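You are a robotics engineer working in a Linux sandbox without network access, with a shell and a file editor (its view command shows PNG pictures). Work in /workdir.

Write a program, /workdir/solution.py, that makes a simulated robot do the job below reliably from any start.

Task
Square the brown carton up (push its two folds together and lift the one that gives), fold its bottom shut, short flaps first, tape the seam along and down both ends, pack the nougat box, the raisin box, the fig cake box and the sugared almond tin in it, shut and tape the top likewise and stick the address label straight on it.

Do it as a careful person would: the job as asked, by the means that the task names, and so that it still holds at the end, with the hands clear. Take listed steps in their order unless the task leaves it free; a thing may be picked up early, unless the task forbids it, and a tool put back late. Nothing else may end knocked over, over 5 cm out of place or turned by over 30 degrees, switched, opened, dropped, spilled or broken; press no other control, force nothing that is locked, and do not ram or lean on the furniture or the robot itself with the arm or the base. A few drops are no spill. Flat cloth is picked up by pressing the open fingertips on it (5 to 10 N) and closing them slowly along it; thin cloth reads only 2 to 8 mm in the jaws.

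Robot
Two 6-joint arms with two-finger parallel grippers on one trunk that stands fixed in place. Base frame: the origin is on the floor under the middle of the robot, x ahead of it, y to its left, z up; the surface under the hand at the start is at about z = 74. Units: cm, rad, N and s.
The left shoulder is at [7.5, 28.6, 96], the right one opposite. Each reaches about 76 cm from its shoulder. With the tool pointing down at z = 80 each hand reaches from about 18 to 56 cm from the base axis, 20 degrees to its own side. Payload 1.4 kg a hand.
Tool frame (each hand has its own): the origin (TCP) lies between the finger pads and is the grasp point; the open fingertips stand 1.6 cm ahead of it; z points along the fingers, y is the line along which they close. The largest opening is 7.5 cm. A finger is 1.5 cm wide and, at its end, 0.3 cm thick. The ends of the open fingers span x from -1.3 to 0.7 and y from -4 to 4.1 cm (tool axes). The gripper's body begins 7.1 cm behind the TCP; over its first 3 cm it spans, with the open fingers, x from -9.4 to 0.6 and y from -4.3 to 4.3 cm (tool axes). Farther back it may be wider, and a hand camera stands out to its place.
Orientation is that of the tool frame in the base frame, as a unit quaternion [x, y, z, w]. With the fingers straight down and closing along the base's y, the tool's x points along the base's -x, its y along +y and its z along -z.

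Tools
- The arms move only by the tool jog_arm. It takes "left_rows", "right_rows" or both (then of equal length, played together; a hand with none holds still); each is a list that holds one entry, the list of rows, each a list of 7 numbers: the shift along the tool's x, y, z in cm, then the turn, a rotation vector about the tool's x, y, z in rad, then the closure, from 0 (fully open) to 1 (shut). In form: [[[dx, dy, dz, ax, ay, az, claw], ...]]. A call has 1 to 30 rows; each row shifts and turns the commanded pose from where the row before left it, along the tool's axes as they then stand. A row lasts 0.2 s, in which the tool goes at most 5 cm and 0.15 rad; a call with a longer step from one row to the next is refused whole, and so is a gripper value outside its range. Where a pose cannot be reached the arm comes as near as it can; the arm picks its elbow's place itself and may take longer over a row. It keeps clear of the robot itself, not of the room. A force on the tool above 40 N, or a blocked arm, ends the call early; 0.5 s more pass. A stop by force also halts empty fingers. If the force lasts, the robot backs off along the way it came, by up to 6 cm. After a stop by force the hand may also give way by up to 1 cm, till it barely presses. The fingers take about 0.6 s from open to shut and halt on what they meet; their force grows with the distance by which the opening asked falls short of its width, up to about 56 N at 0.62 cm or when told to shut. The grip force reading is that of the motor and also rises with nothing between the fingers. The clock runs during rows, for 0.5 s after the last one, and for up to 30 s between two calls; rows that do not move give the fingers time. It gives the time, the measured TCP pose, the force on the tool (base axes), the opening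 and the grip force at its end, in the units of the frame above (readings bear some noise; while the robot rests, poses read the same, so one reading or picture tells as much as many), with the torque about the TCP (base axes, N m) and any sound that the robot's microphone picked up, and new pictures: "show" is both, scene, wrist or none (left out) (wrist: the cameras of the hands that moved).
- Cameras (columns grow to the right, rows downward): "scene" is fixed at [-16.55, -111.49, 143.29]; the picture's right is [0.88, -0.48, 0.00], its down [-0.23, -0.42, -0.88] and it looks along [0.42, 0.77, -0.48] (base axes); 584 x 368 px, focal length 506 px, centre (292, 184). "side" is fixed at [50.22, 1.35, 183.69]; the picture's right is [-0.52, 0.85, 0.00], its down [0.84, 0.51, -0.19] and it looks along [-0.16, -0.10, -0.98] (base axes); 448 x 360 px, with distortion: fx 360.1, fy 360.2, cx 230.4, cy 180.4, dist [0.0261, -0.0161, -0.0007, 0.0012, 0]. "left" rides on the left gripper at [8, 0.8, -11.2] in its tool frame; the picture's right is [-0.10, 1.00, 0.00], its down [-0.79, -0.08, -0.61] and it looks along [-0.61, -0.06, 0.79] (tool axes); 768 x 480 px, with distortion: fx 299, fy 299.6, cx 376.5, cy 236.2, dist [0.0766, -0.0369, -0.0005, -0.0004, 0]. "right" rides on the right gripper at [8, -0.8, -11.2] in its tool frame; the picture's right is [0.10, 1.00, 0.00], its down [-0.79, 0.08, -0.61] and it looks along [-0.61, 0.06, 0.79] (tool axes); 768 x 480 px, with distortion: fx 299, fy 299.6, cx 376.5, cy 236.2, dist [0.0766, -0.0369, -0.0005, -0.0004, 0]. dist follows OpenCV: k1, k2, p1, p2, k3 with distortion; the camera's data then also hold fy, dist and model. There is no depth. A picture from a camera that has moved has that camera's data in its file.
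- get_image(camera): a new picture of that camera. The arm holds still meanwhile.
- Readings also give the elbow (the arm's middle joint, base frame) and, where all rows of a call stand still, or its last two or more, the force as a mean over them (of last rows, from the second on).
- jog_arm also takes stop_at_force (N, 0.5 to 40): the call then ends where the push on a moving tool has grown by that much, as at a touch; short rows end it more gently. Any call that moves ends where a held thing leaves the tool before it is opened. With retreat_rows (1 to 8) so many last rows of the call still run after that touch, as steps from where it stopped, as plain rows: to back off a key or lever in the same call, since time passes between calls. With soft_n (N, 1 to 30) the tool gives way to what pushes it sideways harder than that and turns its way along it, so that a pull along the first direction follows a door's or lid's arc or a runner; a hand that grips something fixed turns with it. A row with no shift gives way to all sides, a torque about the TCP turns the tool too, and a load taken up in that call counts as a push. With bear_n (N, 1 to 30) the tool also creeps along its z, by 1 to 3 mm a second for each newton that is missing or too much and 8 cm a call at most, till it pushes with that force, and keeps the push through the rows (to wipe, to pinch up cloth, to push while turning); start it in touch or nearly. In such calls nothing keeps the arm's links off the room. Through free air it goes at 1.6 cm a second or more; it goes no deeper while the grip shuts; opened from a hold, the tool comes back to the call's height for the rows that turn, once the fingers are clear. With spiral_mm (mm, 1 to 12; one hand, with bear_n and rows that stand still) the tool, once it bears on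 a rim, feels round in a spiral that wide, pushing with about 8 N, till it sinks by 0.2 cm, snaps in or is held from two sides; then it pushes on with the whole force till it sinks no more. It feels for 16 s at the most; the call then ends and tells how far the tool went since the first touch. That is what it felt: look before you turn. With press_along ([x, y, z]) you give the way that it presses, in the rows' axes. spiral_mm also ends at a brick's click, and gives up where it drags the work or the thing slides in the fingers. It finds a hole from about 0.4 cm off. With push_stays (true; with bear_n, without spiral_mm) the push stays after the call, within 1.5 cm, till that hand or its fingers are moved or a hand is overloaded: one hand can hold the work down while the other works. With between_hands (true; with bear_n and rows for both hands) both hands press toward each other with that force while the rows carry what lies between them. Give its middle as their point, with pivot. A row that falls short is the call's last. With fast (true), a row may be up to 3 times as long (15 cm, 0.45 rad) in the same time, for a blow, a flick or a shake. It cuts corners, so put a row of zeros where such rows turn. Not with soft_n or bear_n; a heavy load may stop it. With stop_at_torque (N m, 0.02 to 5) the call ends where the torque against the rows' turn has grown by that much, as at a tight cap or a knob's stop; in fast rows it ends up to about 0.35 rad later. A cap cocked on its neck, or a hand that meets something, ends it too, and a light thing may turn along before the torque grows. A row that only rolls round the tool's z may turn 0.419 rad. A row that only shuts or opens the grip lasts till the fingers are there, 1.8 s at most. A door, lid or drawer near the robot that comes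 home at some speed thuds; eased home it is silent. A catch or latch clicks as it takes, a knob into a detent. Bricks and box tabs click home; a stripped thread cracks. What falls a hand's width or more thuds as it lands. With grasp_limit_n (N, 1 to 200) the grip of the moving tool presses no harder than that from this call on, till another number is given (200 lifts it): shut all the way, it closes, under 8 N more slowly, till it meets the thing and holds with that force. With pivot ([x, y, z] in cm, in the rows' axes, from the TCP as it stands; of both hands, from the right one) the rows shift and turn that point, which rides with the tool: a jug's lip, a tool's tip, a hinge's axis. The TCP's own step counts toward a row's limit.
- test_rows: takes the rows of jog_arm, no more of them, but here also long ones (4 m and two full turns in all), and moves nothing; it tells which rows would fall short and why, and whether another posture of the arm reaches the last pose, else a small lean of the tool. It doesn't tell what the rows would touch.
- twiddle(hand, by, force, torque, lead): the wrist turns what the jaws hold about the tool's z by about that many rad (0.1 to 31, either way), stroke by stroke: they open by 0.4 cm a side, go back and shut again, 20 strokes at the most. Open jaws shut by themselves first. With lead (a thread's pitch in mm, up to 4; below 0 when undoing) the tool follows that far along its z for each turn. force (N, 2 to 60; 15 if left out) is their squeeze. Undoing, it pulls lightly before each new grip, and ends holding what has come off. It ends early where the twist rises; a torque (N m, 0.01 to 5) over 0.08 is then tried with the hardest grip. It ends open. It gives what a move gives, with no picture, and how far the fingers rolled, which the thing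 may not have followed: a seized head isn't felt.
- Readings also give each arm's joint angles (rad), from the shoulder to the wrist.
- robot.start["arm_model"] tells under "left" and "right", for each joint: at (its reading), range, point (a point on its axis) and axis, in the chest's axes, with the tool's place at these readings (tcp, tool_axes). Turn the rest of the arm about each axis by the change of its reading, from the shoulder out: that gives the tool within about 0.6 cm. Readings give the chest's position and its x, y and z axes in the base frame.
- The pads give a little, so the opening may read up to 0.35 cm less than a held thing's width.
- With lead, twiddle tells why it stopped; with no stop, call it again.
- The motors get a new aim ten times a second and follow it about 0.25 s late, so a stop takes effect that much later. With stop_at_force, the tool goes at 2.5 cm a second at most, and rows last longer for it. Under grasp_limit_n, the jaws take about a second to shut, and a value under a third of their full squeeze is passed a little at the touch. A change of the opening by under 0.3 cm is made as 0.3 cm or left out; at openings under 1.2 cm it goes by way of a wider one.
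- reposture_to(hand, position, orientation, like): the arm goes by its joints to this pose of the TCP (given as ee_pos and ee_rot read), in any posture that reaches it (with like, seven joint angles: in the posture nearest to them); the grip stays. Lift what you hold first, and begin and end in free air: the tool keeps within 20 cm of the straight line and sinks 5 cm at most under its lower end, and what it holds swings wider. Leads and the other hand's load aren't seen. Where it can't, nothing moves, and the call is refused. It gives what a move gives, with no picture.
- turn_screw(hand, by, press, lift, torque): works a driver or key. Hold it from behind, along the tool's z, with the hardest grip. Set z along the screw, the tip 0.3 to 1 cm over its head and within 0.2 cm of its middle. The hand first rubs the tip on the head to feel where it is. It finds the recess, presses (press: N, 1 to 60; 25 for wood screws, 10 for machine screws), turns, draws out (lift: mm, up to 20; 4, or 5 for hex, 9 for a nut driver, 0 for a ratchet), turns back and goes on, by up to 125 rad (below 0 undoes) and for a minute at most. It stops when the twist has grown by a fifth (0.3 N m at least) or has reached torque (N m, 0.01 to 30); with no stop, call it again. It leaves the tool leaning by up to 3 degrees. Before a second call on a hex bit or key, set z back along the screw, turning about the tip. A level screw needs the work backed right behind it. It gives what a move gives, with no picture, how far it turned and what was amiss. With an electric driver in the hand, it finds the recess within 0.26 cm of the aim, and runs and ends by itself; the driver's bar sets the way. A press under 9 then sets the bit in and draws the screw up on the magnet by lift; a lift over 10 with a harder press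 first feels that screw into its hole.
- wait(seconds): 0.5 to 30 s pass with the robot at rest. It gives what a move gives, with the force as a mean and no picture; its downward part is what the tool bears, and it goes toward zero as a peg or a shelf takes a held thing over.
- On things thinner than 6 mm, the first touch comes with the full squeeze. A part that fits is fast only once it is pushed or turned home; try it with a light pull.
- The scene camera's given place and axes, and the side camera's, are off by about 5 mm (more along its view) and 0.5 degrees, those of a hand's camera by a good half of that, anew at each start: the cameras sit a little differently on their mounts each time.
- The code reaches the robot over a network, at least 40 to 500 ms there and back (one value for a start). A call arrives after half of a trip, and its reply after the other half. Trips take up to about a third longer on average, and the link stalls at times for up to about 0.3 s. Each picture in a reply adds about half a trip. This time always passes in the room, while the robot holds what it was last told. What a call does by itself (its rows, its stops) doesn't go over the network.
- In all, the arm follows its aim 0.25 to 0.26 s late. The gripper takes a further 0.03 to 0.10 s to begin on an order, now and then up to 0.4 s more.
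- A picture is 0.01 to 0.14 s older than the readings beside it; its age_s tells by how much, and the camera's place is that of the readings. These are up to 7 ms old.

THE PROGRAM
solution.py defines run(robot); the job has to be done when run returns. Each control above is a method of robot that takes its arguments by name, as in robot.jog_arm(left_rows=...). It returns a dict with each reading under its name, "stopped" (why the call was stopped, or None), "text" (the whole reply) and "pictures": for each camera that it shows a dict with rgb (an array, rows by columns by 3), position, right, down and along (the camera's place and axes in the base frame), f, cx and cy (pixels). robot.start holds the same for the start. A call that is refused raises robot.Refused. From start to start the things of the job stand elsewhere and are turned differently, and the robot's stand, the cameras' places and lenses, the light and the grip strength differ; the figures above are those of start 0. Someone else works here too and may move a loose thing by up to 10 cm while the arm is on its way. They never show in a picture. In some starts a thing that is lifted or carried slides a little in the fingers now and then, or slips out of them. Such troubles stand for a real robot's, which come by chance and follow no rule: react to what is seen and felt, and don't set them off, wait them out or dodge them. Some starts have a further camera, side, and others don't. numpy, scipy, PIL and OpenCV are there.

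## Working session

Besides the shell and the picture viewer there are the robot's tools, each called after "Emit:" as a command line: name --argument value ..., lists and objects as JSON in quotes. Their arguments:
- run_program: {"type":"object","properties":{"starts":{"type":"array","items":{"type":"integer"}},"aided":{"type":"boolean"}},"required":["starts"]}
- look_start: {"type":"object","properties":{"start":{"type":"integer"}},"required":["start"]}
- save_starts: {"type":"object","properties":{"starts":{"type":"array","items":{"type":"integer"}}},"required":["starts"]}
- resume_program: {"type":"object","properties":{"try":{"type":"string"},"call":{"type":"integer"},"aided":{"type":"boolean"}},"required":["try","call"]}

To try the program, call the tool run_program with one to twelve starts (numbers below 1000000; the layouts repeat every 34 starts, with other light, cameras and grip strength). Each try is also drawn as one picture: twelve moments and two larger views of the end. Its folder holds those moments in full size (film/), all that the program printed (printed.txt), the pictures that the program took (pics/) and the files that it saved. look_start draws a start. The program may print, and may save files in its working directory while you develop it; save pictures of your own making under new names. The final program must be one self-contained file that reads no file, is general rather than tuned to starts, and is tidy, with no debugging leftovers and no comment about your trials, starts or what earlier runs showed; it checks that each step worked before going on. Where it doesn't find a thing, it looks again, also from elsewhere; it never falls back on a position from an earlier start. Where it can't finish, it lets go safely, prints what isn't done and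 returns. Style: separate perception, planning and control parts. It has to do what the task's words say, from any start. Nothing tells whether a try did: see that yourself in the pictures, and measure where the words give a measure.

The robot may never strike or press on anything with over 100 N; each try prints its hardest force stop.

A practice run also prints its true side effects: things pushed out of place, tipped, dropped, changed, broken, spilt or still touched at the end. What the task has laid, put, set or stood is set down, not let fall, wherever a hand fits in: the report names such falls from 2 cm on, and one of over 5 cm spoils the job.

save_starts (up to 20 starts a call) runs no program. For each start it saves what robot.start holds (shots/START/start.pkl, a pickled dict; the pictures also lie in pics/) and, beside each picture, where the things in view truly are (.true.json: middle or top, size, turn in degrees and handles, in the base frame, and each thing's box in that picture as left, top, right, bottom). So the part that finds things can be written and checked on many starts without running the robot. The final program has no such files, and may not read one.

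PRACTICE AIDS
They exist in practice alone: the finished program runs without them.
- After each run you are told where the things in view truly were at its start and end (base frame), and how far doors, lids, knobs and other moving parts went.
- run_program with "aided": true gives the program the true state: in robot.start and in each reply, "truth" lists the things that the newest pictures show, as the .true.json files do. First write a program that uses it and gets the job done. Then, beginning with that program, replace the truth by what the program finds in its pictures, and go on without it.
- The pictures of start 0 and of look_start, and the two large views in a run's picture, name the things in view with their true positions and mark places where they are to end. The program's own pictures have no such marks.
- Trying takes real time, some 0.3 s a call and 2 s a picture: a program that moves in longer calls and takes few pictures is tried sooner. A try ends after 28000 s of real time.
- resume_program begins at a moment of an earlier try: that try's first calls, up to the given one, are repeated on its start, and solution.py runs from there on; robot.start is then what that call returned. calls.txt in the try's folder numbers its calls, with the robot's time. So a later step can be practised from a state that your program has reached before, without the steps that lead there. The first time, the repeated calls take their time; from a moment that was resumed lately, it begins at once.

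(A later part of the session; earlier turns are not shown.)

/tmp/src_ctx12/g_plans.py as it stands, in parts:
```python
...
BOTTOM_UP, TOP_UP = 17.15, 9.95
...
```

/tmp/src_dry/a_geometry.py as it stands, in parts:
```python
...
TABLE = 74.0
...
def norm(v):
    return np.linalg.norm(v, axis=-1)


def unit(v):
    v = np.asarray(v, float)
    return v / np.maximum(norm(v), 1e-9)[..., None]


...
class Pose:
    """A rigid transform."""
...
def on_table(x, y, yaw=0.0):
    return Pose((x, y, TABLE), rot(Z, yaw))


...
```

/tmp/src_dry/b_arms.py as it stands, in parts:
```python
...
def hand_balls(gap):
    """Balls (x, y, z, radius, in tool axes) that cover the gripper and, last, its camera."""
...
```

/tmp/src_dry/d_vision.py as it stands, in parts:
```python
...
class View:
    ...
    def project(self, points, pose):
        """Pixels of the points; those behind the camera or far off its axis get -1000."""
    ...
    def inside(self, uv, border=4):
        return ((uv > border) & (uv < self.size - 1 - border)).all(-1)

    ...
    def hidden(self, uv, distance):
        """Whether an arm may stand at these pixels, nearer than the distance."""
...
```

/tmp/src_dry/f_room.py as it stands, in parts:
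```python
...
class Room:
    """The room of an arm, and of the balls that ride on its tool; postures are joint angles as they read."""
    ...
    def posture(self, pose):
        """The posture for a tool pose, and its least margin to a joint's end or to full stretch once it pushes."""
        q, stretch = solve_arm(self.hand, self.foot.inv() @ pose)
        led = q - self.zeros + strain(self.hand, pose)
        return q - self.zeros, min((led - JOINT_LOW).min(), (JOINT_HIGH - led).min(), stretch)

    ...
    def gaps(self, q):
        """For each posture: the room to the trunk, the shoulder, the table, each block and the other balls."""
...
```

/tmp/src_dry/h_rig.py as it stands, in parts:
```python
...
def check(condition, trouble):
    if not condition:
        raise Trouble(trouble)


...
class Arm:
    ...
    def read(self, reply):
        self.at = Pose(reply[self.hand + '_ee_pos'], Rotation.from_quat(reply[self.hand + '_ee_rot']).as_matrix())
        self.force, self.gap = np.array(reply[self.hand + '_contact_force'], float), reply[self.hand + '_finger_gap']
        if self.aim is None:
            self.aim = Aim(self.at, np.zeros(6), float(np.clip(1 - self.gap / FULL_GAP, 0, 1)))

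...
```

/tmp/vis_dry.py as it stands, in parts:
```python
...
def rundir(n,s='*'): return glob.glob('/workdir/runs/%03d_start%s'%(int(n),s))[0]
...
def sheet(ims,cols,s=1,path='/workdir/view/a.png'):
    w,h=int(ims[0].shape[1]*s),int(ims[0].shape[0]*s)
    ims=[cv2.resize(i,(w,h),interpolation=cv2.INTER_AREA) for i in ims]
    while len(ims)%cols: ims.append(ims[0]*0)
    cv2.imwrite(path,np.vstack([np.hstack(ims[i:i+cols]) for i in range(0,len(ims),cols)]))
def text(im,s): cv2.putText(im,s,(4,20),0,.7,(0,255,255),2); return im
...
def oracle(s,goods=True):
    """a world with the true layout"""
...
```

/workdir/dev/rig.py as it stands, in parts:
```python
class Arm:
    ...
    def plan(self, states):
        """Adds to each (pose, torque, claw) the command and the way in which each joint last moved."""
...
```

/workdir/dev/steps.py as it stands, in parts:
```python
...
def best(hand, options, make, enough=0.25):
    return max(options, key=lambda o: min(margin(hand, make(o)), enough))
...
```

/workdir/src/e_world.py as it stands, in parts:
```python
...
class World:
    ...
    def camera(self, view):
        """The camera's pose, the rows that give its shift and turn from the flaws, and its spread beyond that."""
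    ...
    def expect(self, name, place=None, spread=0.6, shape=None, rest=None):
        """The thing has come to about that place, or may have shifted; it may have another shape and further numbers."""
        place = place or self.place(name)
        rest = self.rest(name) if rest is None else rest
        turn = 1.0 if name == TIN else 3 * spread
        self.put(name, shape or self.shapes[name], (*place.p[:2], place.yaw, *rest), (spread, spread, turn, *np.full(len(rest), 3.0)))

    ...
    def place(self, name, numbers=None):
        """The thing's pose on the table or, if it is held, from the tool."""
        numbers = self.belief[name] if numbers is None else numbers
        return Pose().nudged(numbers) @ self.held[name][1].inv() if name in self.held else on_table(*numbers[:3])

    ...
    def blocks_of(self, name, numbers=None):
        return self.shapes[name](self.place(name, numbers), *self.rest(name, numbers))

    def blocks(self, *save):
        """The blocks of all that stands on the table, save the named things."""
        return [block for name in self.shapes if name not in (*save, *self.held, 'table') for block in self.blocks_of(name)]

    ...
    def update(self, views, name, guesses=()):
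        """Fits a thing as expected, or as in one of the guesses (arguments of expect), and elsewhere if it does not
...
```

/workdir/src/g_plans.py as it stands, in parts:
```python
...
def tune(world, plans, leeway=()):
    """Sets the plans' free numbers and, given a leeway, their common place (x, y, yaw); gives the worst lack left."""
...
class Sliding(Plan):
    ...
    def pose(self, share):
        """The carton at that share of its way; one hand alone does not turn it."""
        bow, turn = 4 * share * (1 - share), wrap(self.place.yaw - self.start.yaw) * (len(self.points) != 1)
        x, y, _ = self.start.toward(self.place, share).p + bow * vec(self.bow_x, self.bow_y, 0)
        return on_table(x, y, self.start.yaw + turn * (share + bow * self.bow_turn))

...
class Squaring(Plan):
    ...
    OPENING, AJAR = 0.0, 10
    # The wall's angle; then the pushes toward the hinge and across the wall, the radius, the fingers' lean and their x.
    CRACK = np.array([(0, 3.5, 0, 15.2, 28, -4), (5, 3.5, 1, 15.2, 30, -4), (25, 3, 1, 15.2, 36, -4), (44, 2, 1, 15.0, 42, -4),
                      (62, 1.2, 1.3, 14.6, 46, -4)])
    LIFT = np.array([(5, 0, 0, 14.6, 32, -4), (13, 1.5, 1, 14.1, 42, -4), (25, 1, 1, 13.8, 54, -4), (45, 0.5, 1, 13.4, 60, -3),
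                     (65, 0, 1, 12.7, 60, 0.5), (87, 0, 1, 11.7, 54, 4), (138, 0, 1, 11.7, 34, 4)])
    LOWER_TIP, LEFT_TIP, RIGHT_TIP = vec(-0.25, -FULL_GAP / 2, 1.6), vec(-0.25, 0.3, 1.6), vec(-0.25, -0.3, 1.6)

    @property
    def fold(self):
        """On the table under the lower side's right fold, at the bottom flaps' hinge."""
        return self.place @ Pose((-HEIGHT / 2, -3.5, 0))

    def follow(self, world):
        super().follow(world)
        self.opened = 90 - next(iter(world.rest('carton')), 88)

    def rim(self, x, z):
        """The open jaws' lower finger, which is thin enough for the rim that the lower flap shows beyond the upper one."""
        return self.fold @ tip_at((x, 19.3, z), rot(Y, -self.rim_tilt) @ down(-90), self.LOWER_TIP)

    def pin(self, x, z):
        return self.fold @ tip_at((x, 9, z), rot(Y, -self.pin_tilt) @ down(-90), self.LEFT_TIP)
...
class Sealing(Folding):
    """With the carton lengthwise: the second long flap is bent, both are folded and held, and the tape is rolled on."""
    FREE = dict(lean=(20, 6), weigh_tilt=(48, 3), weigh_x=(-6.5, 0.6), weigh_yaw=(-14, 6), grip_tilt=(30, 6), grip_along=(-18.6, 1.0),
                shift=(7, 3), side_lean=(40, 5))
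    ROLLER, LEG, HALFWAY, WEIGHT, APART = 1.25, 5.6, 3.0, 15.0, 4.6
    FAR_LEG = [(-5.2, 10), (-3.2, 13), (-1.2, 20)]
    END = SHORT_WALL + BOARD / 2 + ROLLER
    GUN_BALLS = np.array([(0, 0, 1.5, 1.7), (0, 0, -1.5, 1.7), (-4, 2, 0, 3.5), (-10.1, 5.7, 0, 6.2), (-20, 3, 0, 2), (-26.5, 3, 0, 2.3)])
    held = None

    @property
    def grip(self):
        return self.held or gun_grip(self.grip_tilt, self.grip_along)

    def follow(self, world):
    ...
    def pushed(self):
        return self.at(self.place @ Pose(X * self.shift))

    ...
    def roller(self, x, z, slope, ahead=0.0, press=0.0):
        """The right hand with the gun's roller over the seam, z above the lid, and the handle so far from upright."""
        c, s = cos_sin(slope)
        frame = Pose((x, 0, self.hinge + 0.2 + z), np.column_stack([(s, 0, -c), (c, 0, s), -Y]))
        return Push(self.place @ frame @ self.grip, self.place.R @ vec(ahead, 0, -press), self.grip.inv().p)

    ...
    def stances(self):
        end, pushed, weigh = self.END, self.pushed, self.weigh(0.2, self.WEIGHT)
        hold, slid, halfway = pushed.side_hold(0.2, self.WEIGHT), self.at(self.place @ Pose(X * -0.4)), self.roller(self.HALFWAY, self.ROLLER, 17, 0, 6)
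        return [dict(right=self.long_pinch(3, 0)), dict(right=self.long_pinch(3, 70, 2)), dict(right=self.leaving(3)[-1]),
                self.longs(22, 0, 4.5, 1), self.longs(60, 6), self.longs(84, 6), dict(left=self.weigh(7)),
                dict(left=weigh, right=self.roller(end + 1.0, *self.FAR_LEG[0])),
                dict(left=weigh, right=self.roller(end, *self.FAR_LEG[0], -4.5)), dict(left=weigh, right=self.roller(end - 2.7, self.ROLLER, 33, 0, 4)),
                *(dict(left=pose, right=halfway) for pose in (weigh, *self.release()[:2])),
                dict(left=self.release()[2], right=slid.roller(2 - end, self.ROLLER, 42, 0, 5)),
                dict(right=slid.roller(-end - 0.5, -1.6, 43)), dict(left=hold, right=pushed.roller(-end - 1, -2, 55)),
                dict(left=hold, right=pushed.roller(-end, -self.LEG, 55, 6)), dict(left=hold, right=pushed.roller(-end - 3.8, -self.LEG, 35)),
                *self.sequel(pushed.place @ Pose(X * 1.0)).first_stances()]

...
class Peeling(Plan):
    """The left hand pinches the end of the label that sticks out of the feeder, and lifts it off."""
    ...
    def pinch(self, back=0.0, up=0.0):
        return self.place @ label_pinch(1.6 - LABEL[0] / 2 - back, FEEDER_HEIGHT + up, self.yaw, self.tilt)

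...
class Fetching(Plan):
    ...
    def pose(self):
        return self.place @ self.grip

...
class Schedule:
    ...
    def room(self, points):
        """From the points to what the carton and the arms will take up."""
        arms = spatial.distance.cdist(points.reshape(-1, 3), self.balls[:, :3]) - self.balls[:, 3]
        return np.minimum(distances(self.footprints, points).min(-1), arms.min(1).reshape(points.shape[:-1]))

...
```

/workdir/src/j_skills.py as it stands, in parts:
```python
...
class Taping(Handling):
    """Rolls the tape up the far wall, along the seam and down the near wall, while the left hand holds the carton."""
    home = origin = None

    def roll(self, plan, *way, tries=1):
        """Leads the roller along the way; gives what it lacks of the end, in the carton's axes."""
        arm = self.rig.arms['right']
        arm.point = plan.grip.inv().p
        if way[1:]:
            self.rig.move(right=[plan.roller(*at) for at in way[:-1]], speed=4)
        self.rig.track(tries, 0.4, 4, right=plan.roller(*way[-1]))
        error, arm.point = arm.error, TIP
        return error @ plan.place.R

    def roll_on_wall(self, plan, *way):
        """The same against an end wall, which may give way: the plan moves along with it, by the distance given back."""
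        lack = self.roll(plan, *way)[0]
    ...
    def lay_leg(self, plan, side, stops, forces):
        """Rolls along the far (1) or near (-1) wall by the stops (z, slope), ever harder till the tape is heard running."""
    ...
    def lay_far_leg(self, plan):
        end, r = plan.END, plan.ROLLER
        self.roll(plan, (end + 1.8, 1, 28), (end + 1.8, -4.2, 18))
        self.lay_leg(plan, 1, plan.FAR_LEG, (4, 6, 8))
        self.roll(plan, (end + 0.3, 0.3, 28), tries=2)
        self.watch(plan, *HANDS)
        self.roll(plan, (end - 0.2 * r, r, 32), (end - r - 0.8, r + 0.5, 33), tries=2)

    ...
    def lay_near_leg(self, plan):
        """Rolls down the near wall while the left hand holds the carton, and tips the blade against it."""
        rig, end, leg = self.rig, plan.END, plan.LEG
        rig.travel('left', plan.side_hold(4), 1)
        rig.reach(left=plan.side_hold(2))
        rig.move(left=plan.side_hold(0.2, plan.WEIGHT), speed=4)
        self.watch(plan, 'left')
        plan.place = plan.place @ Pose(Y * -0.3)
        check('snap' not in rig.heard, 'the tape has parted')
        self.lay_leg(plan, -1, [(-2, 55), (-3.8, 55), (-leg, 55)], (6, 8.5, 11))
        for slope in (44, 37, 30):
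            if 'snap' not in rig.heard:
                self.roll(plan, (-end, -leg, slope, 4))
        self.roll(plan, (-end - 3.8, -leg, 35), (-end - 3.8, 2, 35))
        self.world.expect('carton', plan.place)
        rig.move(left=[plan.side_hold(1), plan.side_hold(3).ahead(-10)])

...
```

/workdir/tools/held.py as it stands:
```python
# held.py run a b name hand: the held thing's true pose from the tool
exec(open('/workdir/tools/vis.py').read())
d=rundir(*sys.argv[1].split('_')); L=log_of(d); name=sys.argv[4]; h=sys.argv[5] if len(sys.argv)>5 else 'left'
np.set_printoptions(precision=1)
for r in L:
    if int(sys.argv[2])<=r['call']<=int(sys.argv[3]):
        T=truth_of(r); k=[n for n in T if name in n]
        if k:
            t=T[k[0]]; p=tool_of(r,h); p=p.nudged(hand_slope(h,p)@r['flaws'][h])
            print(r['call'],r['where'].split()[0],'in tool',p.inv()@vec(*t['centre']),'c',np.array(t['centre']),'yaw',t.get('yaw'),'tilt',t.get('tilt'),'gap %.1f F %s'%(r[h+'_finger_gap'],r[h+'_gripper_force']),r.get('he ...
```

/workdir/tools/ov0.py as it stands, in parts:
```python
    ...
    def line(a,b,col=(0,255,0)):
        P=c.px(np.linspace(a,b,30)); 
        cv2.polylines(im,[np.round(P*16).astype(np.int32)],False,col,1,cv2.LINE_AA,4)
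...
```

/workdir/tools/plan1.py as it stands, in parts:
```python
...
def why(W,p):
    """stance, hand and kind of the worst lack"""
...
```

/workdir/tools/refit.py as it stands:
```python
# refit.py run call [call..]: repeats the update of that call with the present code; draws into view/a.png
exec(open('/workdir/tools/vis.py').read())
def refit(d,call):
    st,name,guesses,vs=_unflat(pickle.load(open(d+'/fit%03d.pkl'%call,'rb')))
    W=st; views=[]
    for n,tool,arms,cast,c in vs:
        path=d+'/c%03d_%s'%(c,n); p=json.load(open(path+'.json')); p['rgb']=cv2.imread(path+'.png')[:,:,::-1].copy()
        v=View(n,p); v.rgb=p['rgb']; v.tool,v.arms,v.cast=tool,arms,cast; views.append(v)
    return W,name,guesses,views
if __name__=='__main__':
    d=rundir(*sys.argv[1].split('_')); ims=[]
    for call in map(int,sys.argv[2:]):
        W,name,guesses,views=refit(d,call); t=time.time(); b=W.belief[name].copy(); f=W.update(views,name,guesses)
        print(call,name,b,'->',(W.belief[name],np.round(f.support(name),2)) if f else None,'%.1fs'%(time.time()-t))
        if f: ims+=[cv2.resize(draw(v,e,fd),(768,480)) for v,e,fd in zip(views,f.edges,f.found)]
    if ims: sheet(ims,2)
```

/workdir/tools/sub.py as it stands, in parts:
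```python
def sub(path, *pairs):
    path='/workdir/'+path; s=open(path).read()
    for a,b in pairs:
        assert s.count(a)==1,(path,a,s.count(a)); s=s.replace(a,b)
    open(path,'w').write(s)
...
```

View /workdir/view/a.png

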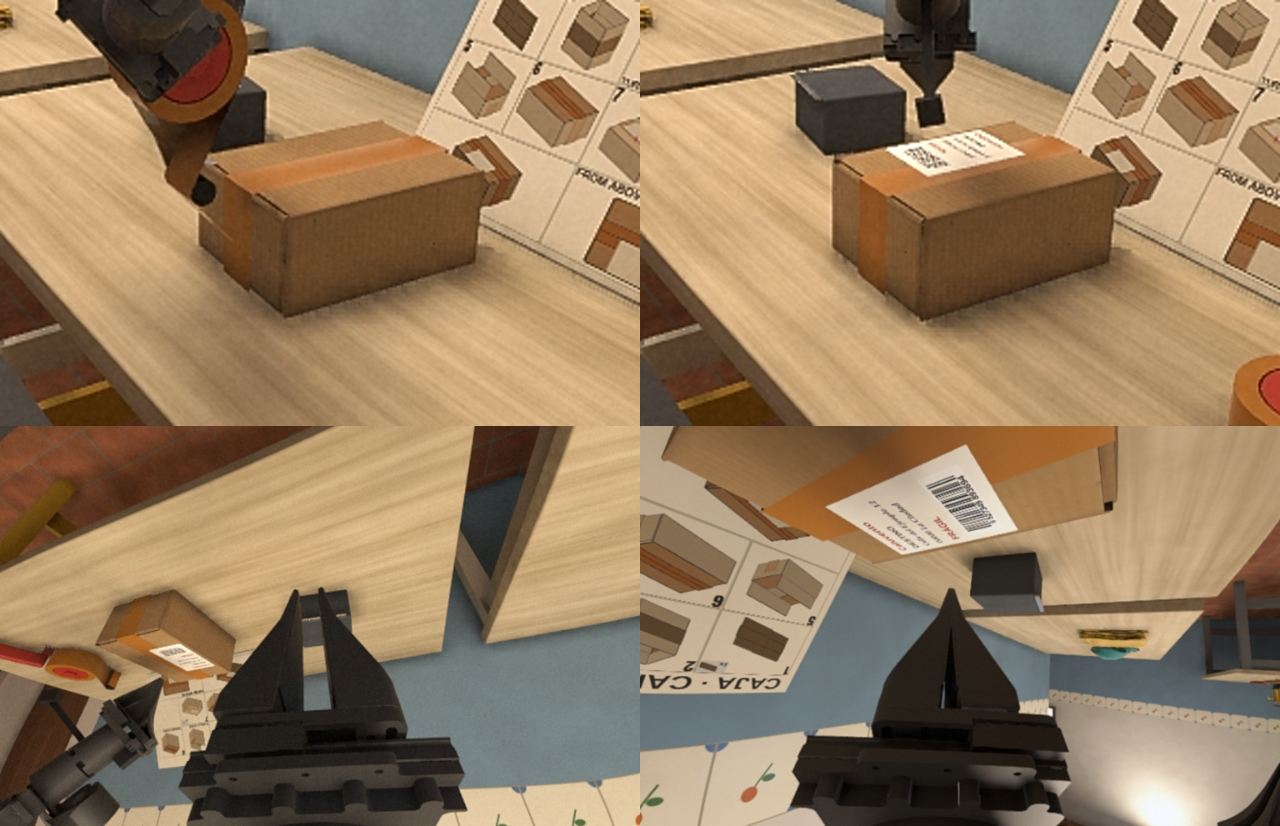

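View /workdir/runs/111_start38/film.png

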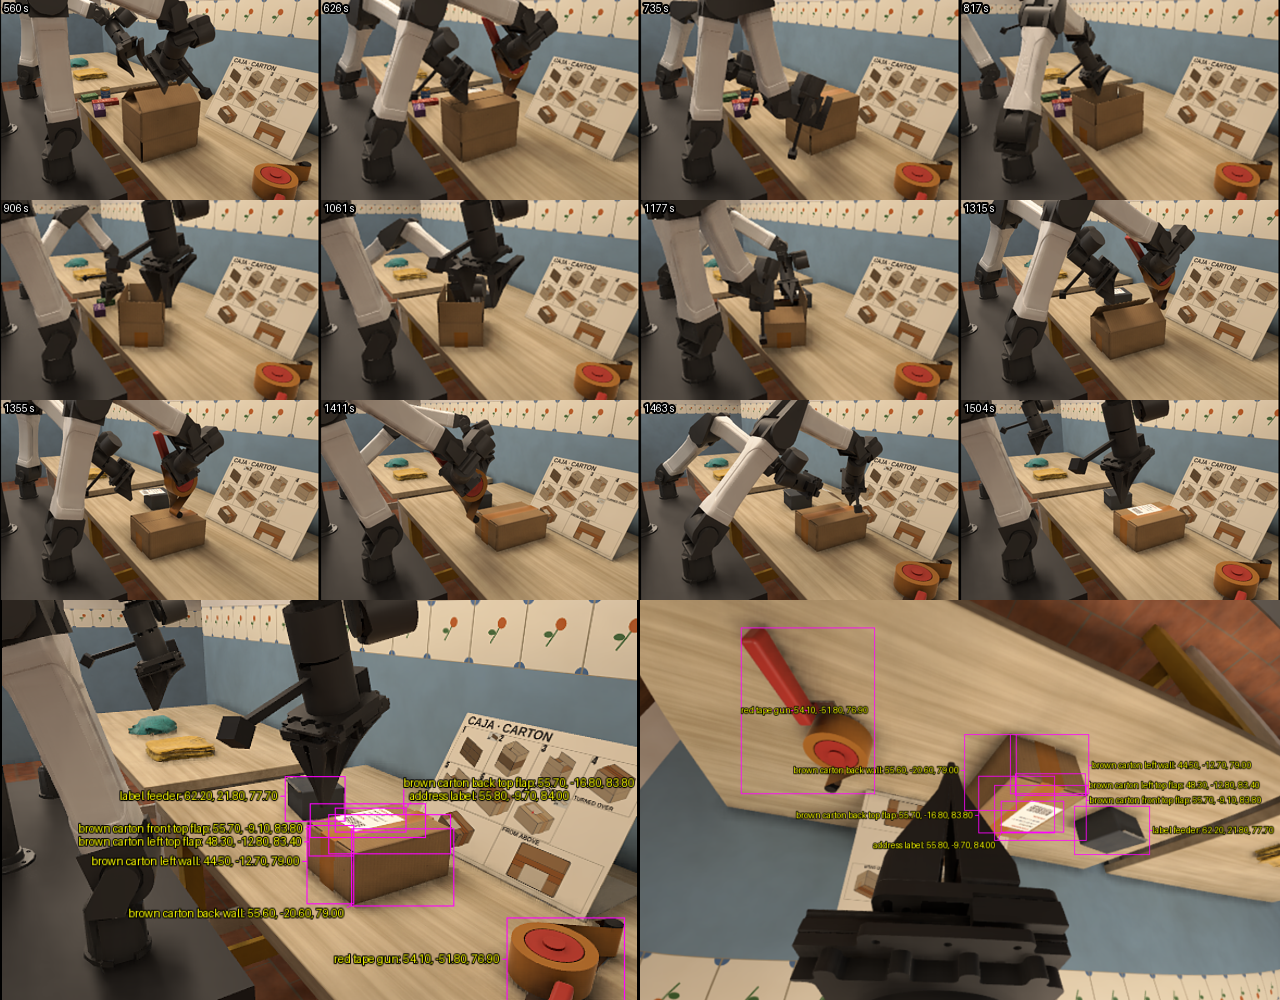

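```bash
cd /workdir; cat > tools/legs.py <<'E'
# legs.py run call.. : the carton's faces, rectified (12 px a cm), from the pictures of these fits
__name__='x'
exec(open('/workdir/tools/refit.py').read())
d=rundir(*sys.argv[1].split('_')); ims=[]
for call in map(int,sys.argv[2:]):
    W,name,guesses,views=refit(d,call); f=W.update(views,name,guesses); B=W.blocks_of('carton')
    for i in (0,6):
        wall=B[i]; best=None
        for v in views:
            cam=W.camera(v)[0]; n=wall.pose.R[:,0]; c=unit(cam.p-wall.pose.p)@n
            u,w=np.meshgrid(np.arange(-96,96)/12,np.arange(66,-66,-1)/12); P=wall.pose@np.stack([0*u+0.18,u,w],-1); uv=v.project(P.reshape(-1,3),cam)
            s=c*v.inside(uv).mean()*(1-v.hidden(uv,norm(P.reshape(-1,3)-cam.p)).mean())/norm(cam.p-wall.pose.p)
            if c>0.1 and s>1e-4 and (best is None or s>best[0]): best=s,cv2.remap(v.rgb[:,:,::-1].copy(),uv.reshape(*u.shape,2).astype(np.float32),None,cv2.INTER_CUBIC)
        if best:
            im=cv2.resize(best[1],None,fx=1.6,fy=1.6)
            for z in range(-5,6): cv2.line(im,(0,int((66+12*z)*1.6)),(14 if z%5 else 40,int((66+12*z)*1.6)),(255,255,255))
            ims.append(text(im,'%d w%d'%(call,i)))
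sheet(ims,4)
E
python3 tools/legs.py 110 423 436 452 482 759; cp view/a.png view/b.png; python3 tools/legs.py 111 810 876 907; python3 - <<'E'
import cv2,numpy as np
a,b=cv2.imread('/workdir/view/b.png'),cv2.imread('/workdir/view/a.png'); cv2.imwrite('/workdir/view/a.png',np.vstack([a,b]))
E
```

```text
(no output)
```

View /workdir/view/a.png

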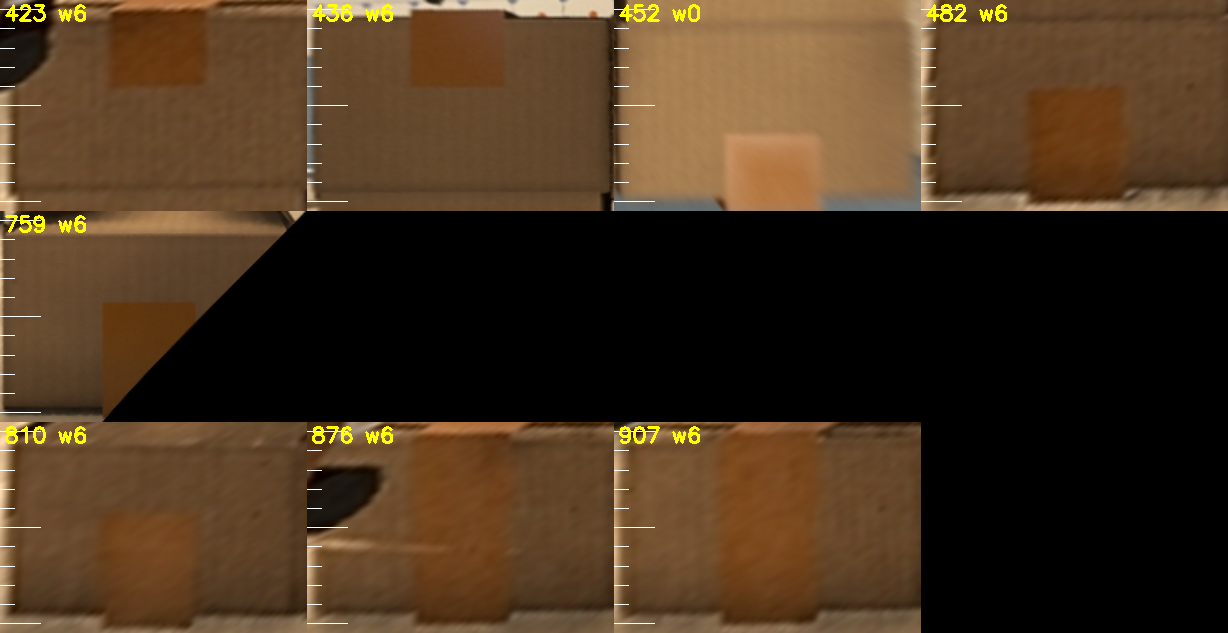

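```bash
cd /workdir && python3 - <<'E'
exec(open('tools/sub.py').read())
sub('src/g_plans.py',
("ROLLER, LEG, HALFWAY, WEIGHT, APART = 1.25, 5.6, 3.0, 15.0, 4.6\n    FAR_LEG = [(-5.2, 10), (-3.2, 13), (-1.2, 20)]\n","ROLLER, HALFWAY, WEIGHT, APART = 1.25, 3.0, 15.0, 4.6\n"),
("""    @property
    def drag(self):""","""    @property
    def leg(self):
        \"\"\"How far the roller goes down an end wall; the top's tape keeps to the wall's upper half.\"\"\"
        return 4.3 if self.hinge == TOP_UP else 5.3

    @property
    def drag(self):"""),
("self.roller(end + 1.0, *self.FAR_LEG[0])","self.roller(end + 1.0, -self.leg, 10)"),
("self.roller(end, *self.FAR_LEG[0], -4.5)","self.roller(end, -self.leg, 10, -4.5)"),
("pushed.roller(-end, -self.LEG, 55, 6)), dict(left=hold, right=pushed.roller(-end - 3.8, -self.LEG, 35))","pushed.roller(-end, -self.leg, 55, 6)), dict(left=hold, right=pushed.roller(-end - 3.8, -self.leg, 35))"))
sub('src/j_skills.py',
("(end + 1.8, -4.2, 18))\n        self.lay_leg(plan, 1, plan.FAR_LEG, (4, 6, 8))","(end + 1.8, 1 - plan.leg, 18))\n        self.lay_leg(plan, 1, [(-plan.leg, 10), (-0.6 * plan.leg, 13), (-1.2, 20)], (4, 6, 8))"),
("        plan.place = plan.place @ Pose(Y * -0.3)\n",""),
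("rig, end, leg = self.rig, plan.END, plan.LEG","rig, end, leg = self.rig, plan.END, plan.leg"),
("[(-2, 55), (-3.8, 55), (-leg, 55)]","[(-2, 55), (-1 - leg / 2, 55), (-leg, 55)]"),
("""        check('snap' not in rig.heard, 'the tape has parted')
""","""        check(not self.parted, 'the tape has parted')
"""),
("""            if 'snap' not in rig.heard:
""","""            if not self.parted:
"""),
("""    home = origin = None

""","""    home = origin = None

    @property
    def parted(self):
        return self.rig.heard.rfind('snap') > self.rig.heard.rfind('rip')

"""))
E
tail -12 tools/dry.py; python3 tools/dry.py "[27]" v 2>&1 | tail -8 | cut -c1-300
```

```text
for S in eval(sys.argv[1]):
    NOTES,DID,CUR,SIM,NC,NP=[],[],[],0,0,0; t0=time.time(); job=Job(Fake(S))
    for words,action in job.steps():
        t=time.time(); s0=SIM
        if 'label' in words: CUR[:]=['feeder']
        try: action()
        except Trouble as e:
            tb=[f for f in traceback.extract_tb(e.__traceback__) if 'skills' in f.filename]
            NOTES.append('TROUBLE %s: %s (%s)'%(words,e,' '.join('%s%d'%(f.name,f.lineno) for f in tb))); break
        if V and words.startswith('find'): print({k:'%.0f %.0f %.0f !%.1f'%(*v.place.p[:2],v.place.yaw,v.lack) for k,v in vars(job.taping.schedule).items() if isinstance(v,Plan)})
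        if V: print('   %-36s sim %3.0f cpu %.1f'%(words,SIM-s0,time.time()-t))
    print(S,'sim %.0f calls %d pics %d cpu %.0f'%(SIM,NC,NP,time.time()-t0),' '.join(DID),'|','; '.join(NOTES),flush=True)
   bend the other long top flap in      sim  32 cpu 0.3
   fold the long top flaps              sim  25 cpu 0.8
   tape the top                         sim 116 cpu 1.9
   put the tape gun back                sim  32 cpu 0.5
   take the label                       sim  20 cpu 0.3
   stick the label on                   sim  37 cpu 1.7
   clear the hands                      sim   3 cpu 0.0
27 sim 1213 calls 510 pics 216 cpu 46 fig(36,31) nou(38,22) rai(49,28) sug(48,16) slidelr1.0 draw4/16!0 bring nou(38,17) bring draw4/16!0 | 
```

```bash
cd /workdir && cat > /tmp/t.py <<'E'
__name__='x'
exec(open('/workdir/tools/plan1.py').read())
for s in range(34):
    W=oracle(s,False); f=W.place('feeder')
    p=Peeling(f); 
    W.expect('carton',on_table(56,-12,-2),shape=partial(standing_carton,TOP_UP),rest=(0,90,90,90,90))
    tune(W,[p]); room=Room(W,'left',hand_balls(3),W.blocks()); g=room.gaps(np.array([room.posture(p.pinch(5.5,1))[0]]))[0]
    W.floor=TABLE
    print(s,'feeder %.0f %.0f %.0f'%(*f.p[:2],f.yaw),'lack %.1f'%p.lack,why(W,p),'tilt %.0f yaw %.0f'%(p.tilt,p.yaw),'trunk %.1f sh %.1f things %.1f'%(g[0],g[1],g[3:].min()),'edge %.0f'%W.place('table').p[0], 'gun %.0f %.0f %.0f'%tuple(W.belief['gun']), 'poster %.0f %.0f'%tuple(W.belief['poster'][:2]))
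E
python3 /tmp/t.py
```

```text
0 feeder 50 13 0 lack 0.0  tilt 68 yaw 0 trunk 1.6 sh 14.9 things 4.0 edge 20 gun 44 -52 9 poster 67 -23
1 feeder 56 14 -11 lack 0.0  tilt 68 yaw 0 trunk 3.5 sh 15.8 things 4.0 edge 25 gun 50 -50 25 poster 72 -23
2 feeder 55 3 0 lack 0.9  tilt 66 yaw -11 trunk 5.3 sh 24.1 things 4.0 edge 24 gun 49 -62 9 poster 72 -33
3 feeder 54 13 -6 lack 0.0  tilt 68 yaw 0 trunk 2.9 sh 16.4 things 4.0 edge 20 gun 48 -51 12 poster 67 -25
4 feeder 60 22 -10 lack 0.0  tilt 68 yaw 0 trunk 6.1 sh 16.3 things 4.0 edge 29 gun 56 -50 22 poster 74 -23
5 feeder 50 14 23 lack 0.0  tilt 68 yaw 0 trunk 7.2 sh 17.1 things 4.0 edge 25 gun 56 -51 -3 poster 71 -16
6 feeder 61 11 -1 lack 0.0  tilt 68 yaw 0 trunk 9.3 sh 24.9 things 4.0 edge 25 gun 48 -48 13 poster 70 -23
7 feeder 53 5 -32 lack 0.0  tilt 68 yaw 0 trunk 2.6 sh 15.0 things 4.0 edge 34 gun 66 -46 32 poster 83 -29
8 feeder 55 23 0 lack 0.0  tilt 68 yaw 0 trunk 3.1 sh 14.0 things 4.0 edge 25 gun 49 -42 10 poster 72 -13
9 feeder 66 18 5 lack 0.0  tilt 68 yaw 0 trunk 13.4 sh 26.6 things 4.0 edge 30 gun 62 -51 22 poster 77 -17
10 feeder 54 13 6 lack 0.0  tilt 68 yaw 0 trunk 4.7 sh 18.3 things 4.0 edge 25 gun 50 -55 -2 poster 68 -27
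11 feeder 58 12 -5 lack 0.0  tilt 68 yaw 0 trunk 5.7 sh 20.0 things 4.0 edge 34 gun 59 -47 4 poster 74 -22
12 feeder 54 20 -13 lack 0.0  tilt 66 yaw 1 trunk 2.5 sh 11.8 things 4.0 edge 29 gun 64 -56 -15 poster 71 -15
13 feeder 58 19 16 lack 0.0  tilt 68 yaw 0 trunk 9.0 sh 20.4 things 4.0 edge 30 gun 63 -48 12 poster 71 -13
14 feeder 65 8 0 lack 0.0  tilt 68 yaw 0 trunk 13.2 sh 30.1 things 2.4 edge 35 gun 60 -57 10 poster 83 -28
15 feeder 61 9 -16 lack 0.0  tilt 68 yaw 0 trunk 8.4 sh 21.9 things 4.0 edge 30 gun 56 -56 13 poster 75 -26
16 feeder 55 3 16 lack 5.7 1lO6,2lO5,3lO2 tilt 55 yaw -11 trunk 12.2 sh 26.4 things 1.7 edge 20 gun 47 -62 3 poster 64 -44
17 feeder 63 12 -6 lack 0.0  tilt 68 yaw 0 trunk 10.0 sh 24.0 things 4.0 edge 30 gun 58 -59 2 poster 69 -19
18 feeder 65 8 0 lack 0.0  tilt 68 yaw 0 trunk 13.2 sh 30.1 things 2.4 edge 35 gun 60 -57 10 poster 83 -28
19 feeder 59 1 25 lack 6.8 0lO6,1lO6,2lO7,3lO5 tilt 69 yaw -2 trunk 14.0 sh 32.7 things -1.3 edge 25 gun 50 -65 -2 poster 71 -38
20 feeder 53 22 -16 lack 0.1  tilt 64 yaw 0 trunk 2.4 sh 10.1 things 3.9 edge 19 gun 41 -50 10 poster 58 -32
21 feeder 54 24 10 lack 0.0  tilt 68 yaw 0 trunk 4.3 sh 16.1 things 4.0 edge 24 gun 54 -42 22 poster 72 -4
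22 feeder 55 23 0 lack 0.0  tilt 68 yaw 0 trunk 3.1 sh 14.0 things 4.0 edge 24 gun 49 -43 10 poster 72 -13
23 feeder 60 -4 22 lack 6.8 0lO6,1lO6,2lO7,3lO6 tilt 69 yaw -3 trunk 10.9 sh 35.5 things -1.2 edge 25 gun 63 -61 0 poster 73 -21
24 feeder 66 9 -5 lack 0.0  tilt 68 yaw 0 trunk 13.5 sh 28.8 things 4.0 edge 35 gun 69 -61 13 poster 79 -27
25 feeder 55 18 0 lack 0.0  tilt 68 yaw 0 trunk 3.8 sh 16.4 things 4.0 edge 25 gun 50 -47 9 poster 73 -17
26 feeder 51 15 1 lack 0.0  tilt 68 yaw 0 trunk 1.7 sh 14.6 things 4.0 edge 24 gun 51 -41 15 poster 68 -19
27 feeder 63 4 14 lack 7.0 0lO6,1lO7,2lO6,3lO3 tilt 63 yaw -8 trunk 15.0 sh 31.2 things -1.2 edge 30 gun 63 -66 10 poster 70 -27
28 feeder 68 2 -29 lack 0.0  tilt 68 yaw 0 trunk 15.7 sh 29.4 things 4.0 edge 35 gun 65 -52 29 poster 83 -34
29 feeder 60 7 -4 lack 0.1  tilt 68 yaw -1 trunk 8.6 sh 25.7 things 3.8 edge 25 gun 48 -57 -11 poster 67 -36
30 feeder 66 6 -11 lack 0.0  tilt 68 yaw 0 trunk 12.9 sh 28.4 things 4.0 edge 29 gun 61 -54 24 poster 77 -28
31 feeder 54 16 -24 lack 0.0  tilt 66 yaw -0 trunk 2.9 sh 11.9 things 4.0 edge 19 gun 42 -56 10 poster 68 -22
32 feeder 64 26 -9 lack 0.0  tilt 68 yaw 0 trunk 10.0 sh 19.9 things 4.0 edge 34 gun 59 -43 7 poster 80 -20
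33 feeder 57 15 -11 lack 0.0  tilt 68 yaw 0 trunk 4.3 sh 16.5 things 4.0 edge 25 gun 48 -42 28 poster 72 -16
```

```bash
cd /workdir; wc src/*.py
```

```text
   158    667   5176 src/a_geometry.py
    98    859   5226 src/b_arms.py
    84    599   4144 src/c_shapes.py
   252   1964  15456 src/d_vision.py
   307   1878  16177 src/e_world.py
   143    933   7264 src/f_room.py
   729   4662  37224 src/g_plans.py
   261   1494  13314 src/h_rig.py
    65    397   3191 src/i_eyes.py
   574   2959  29308 src/j_skills.py
    61    290   3065 src/k_job.py
  2732  16702 139545 total
```

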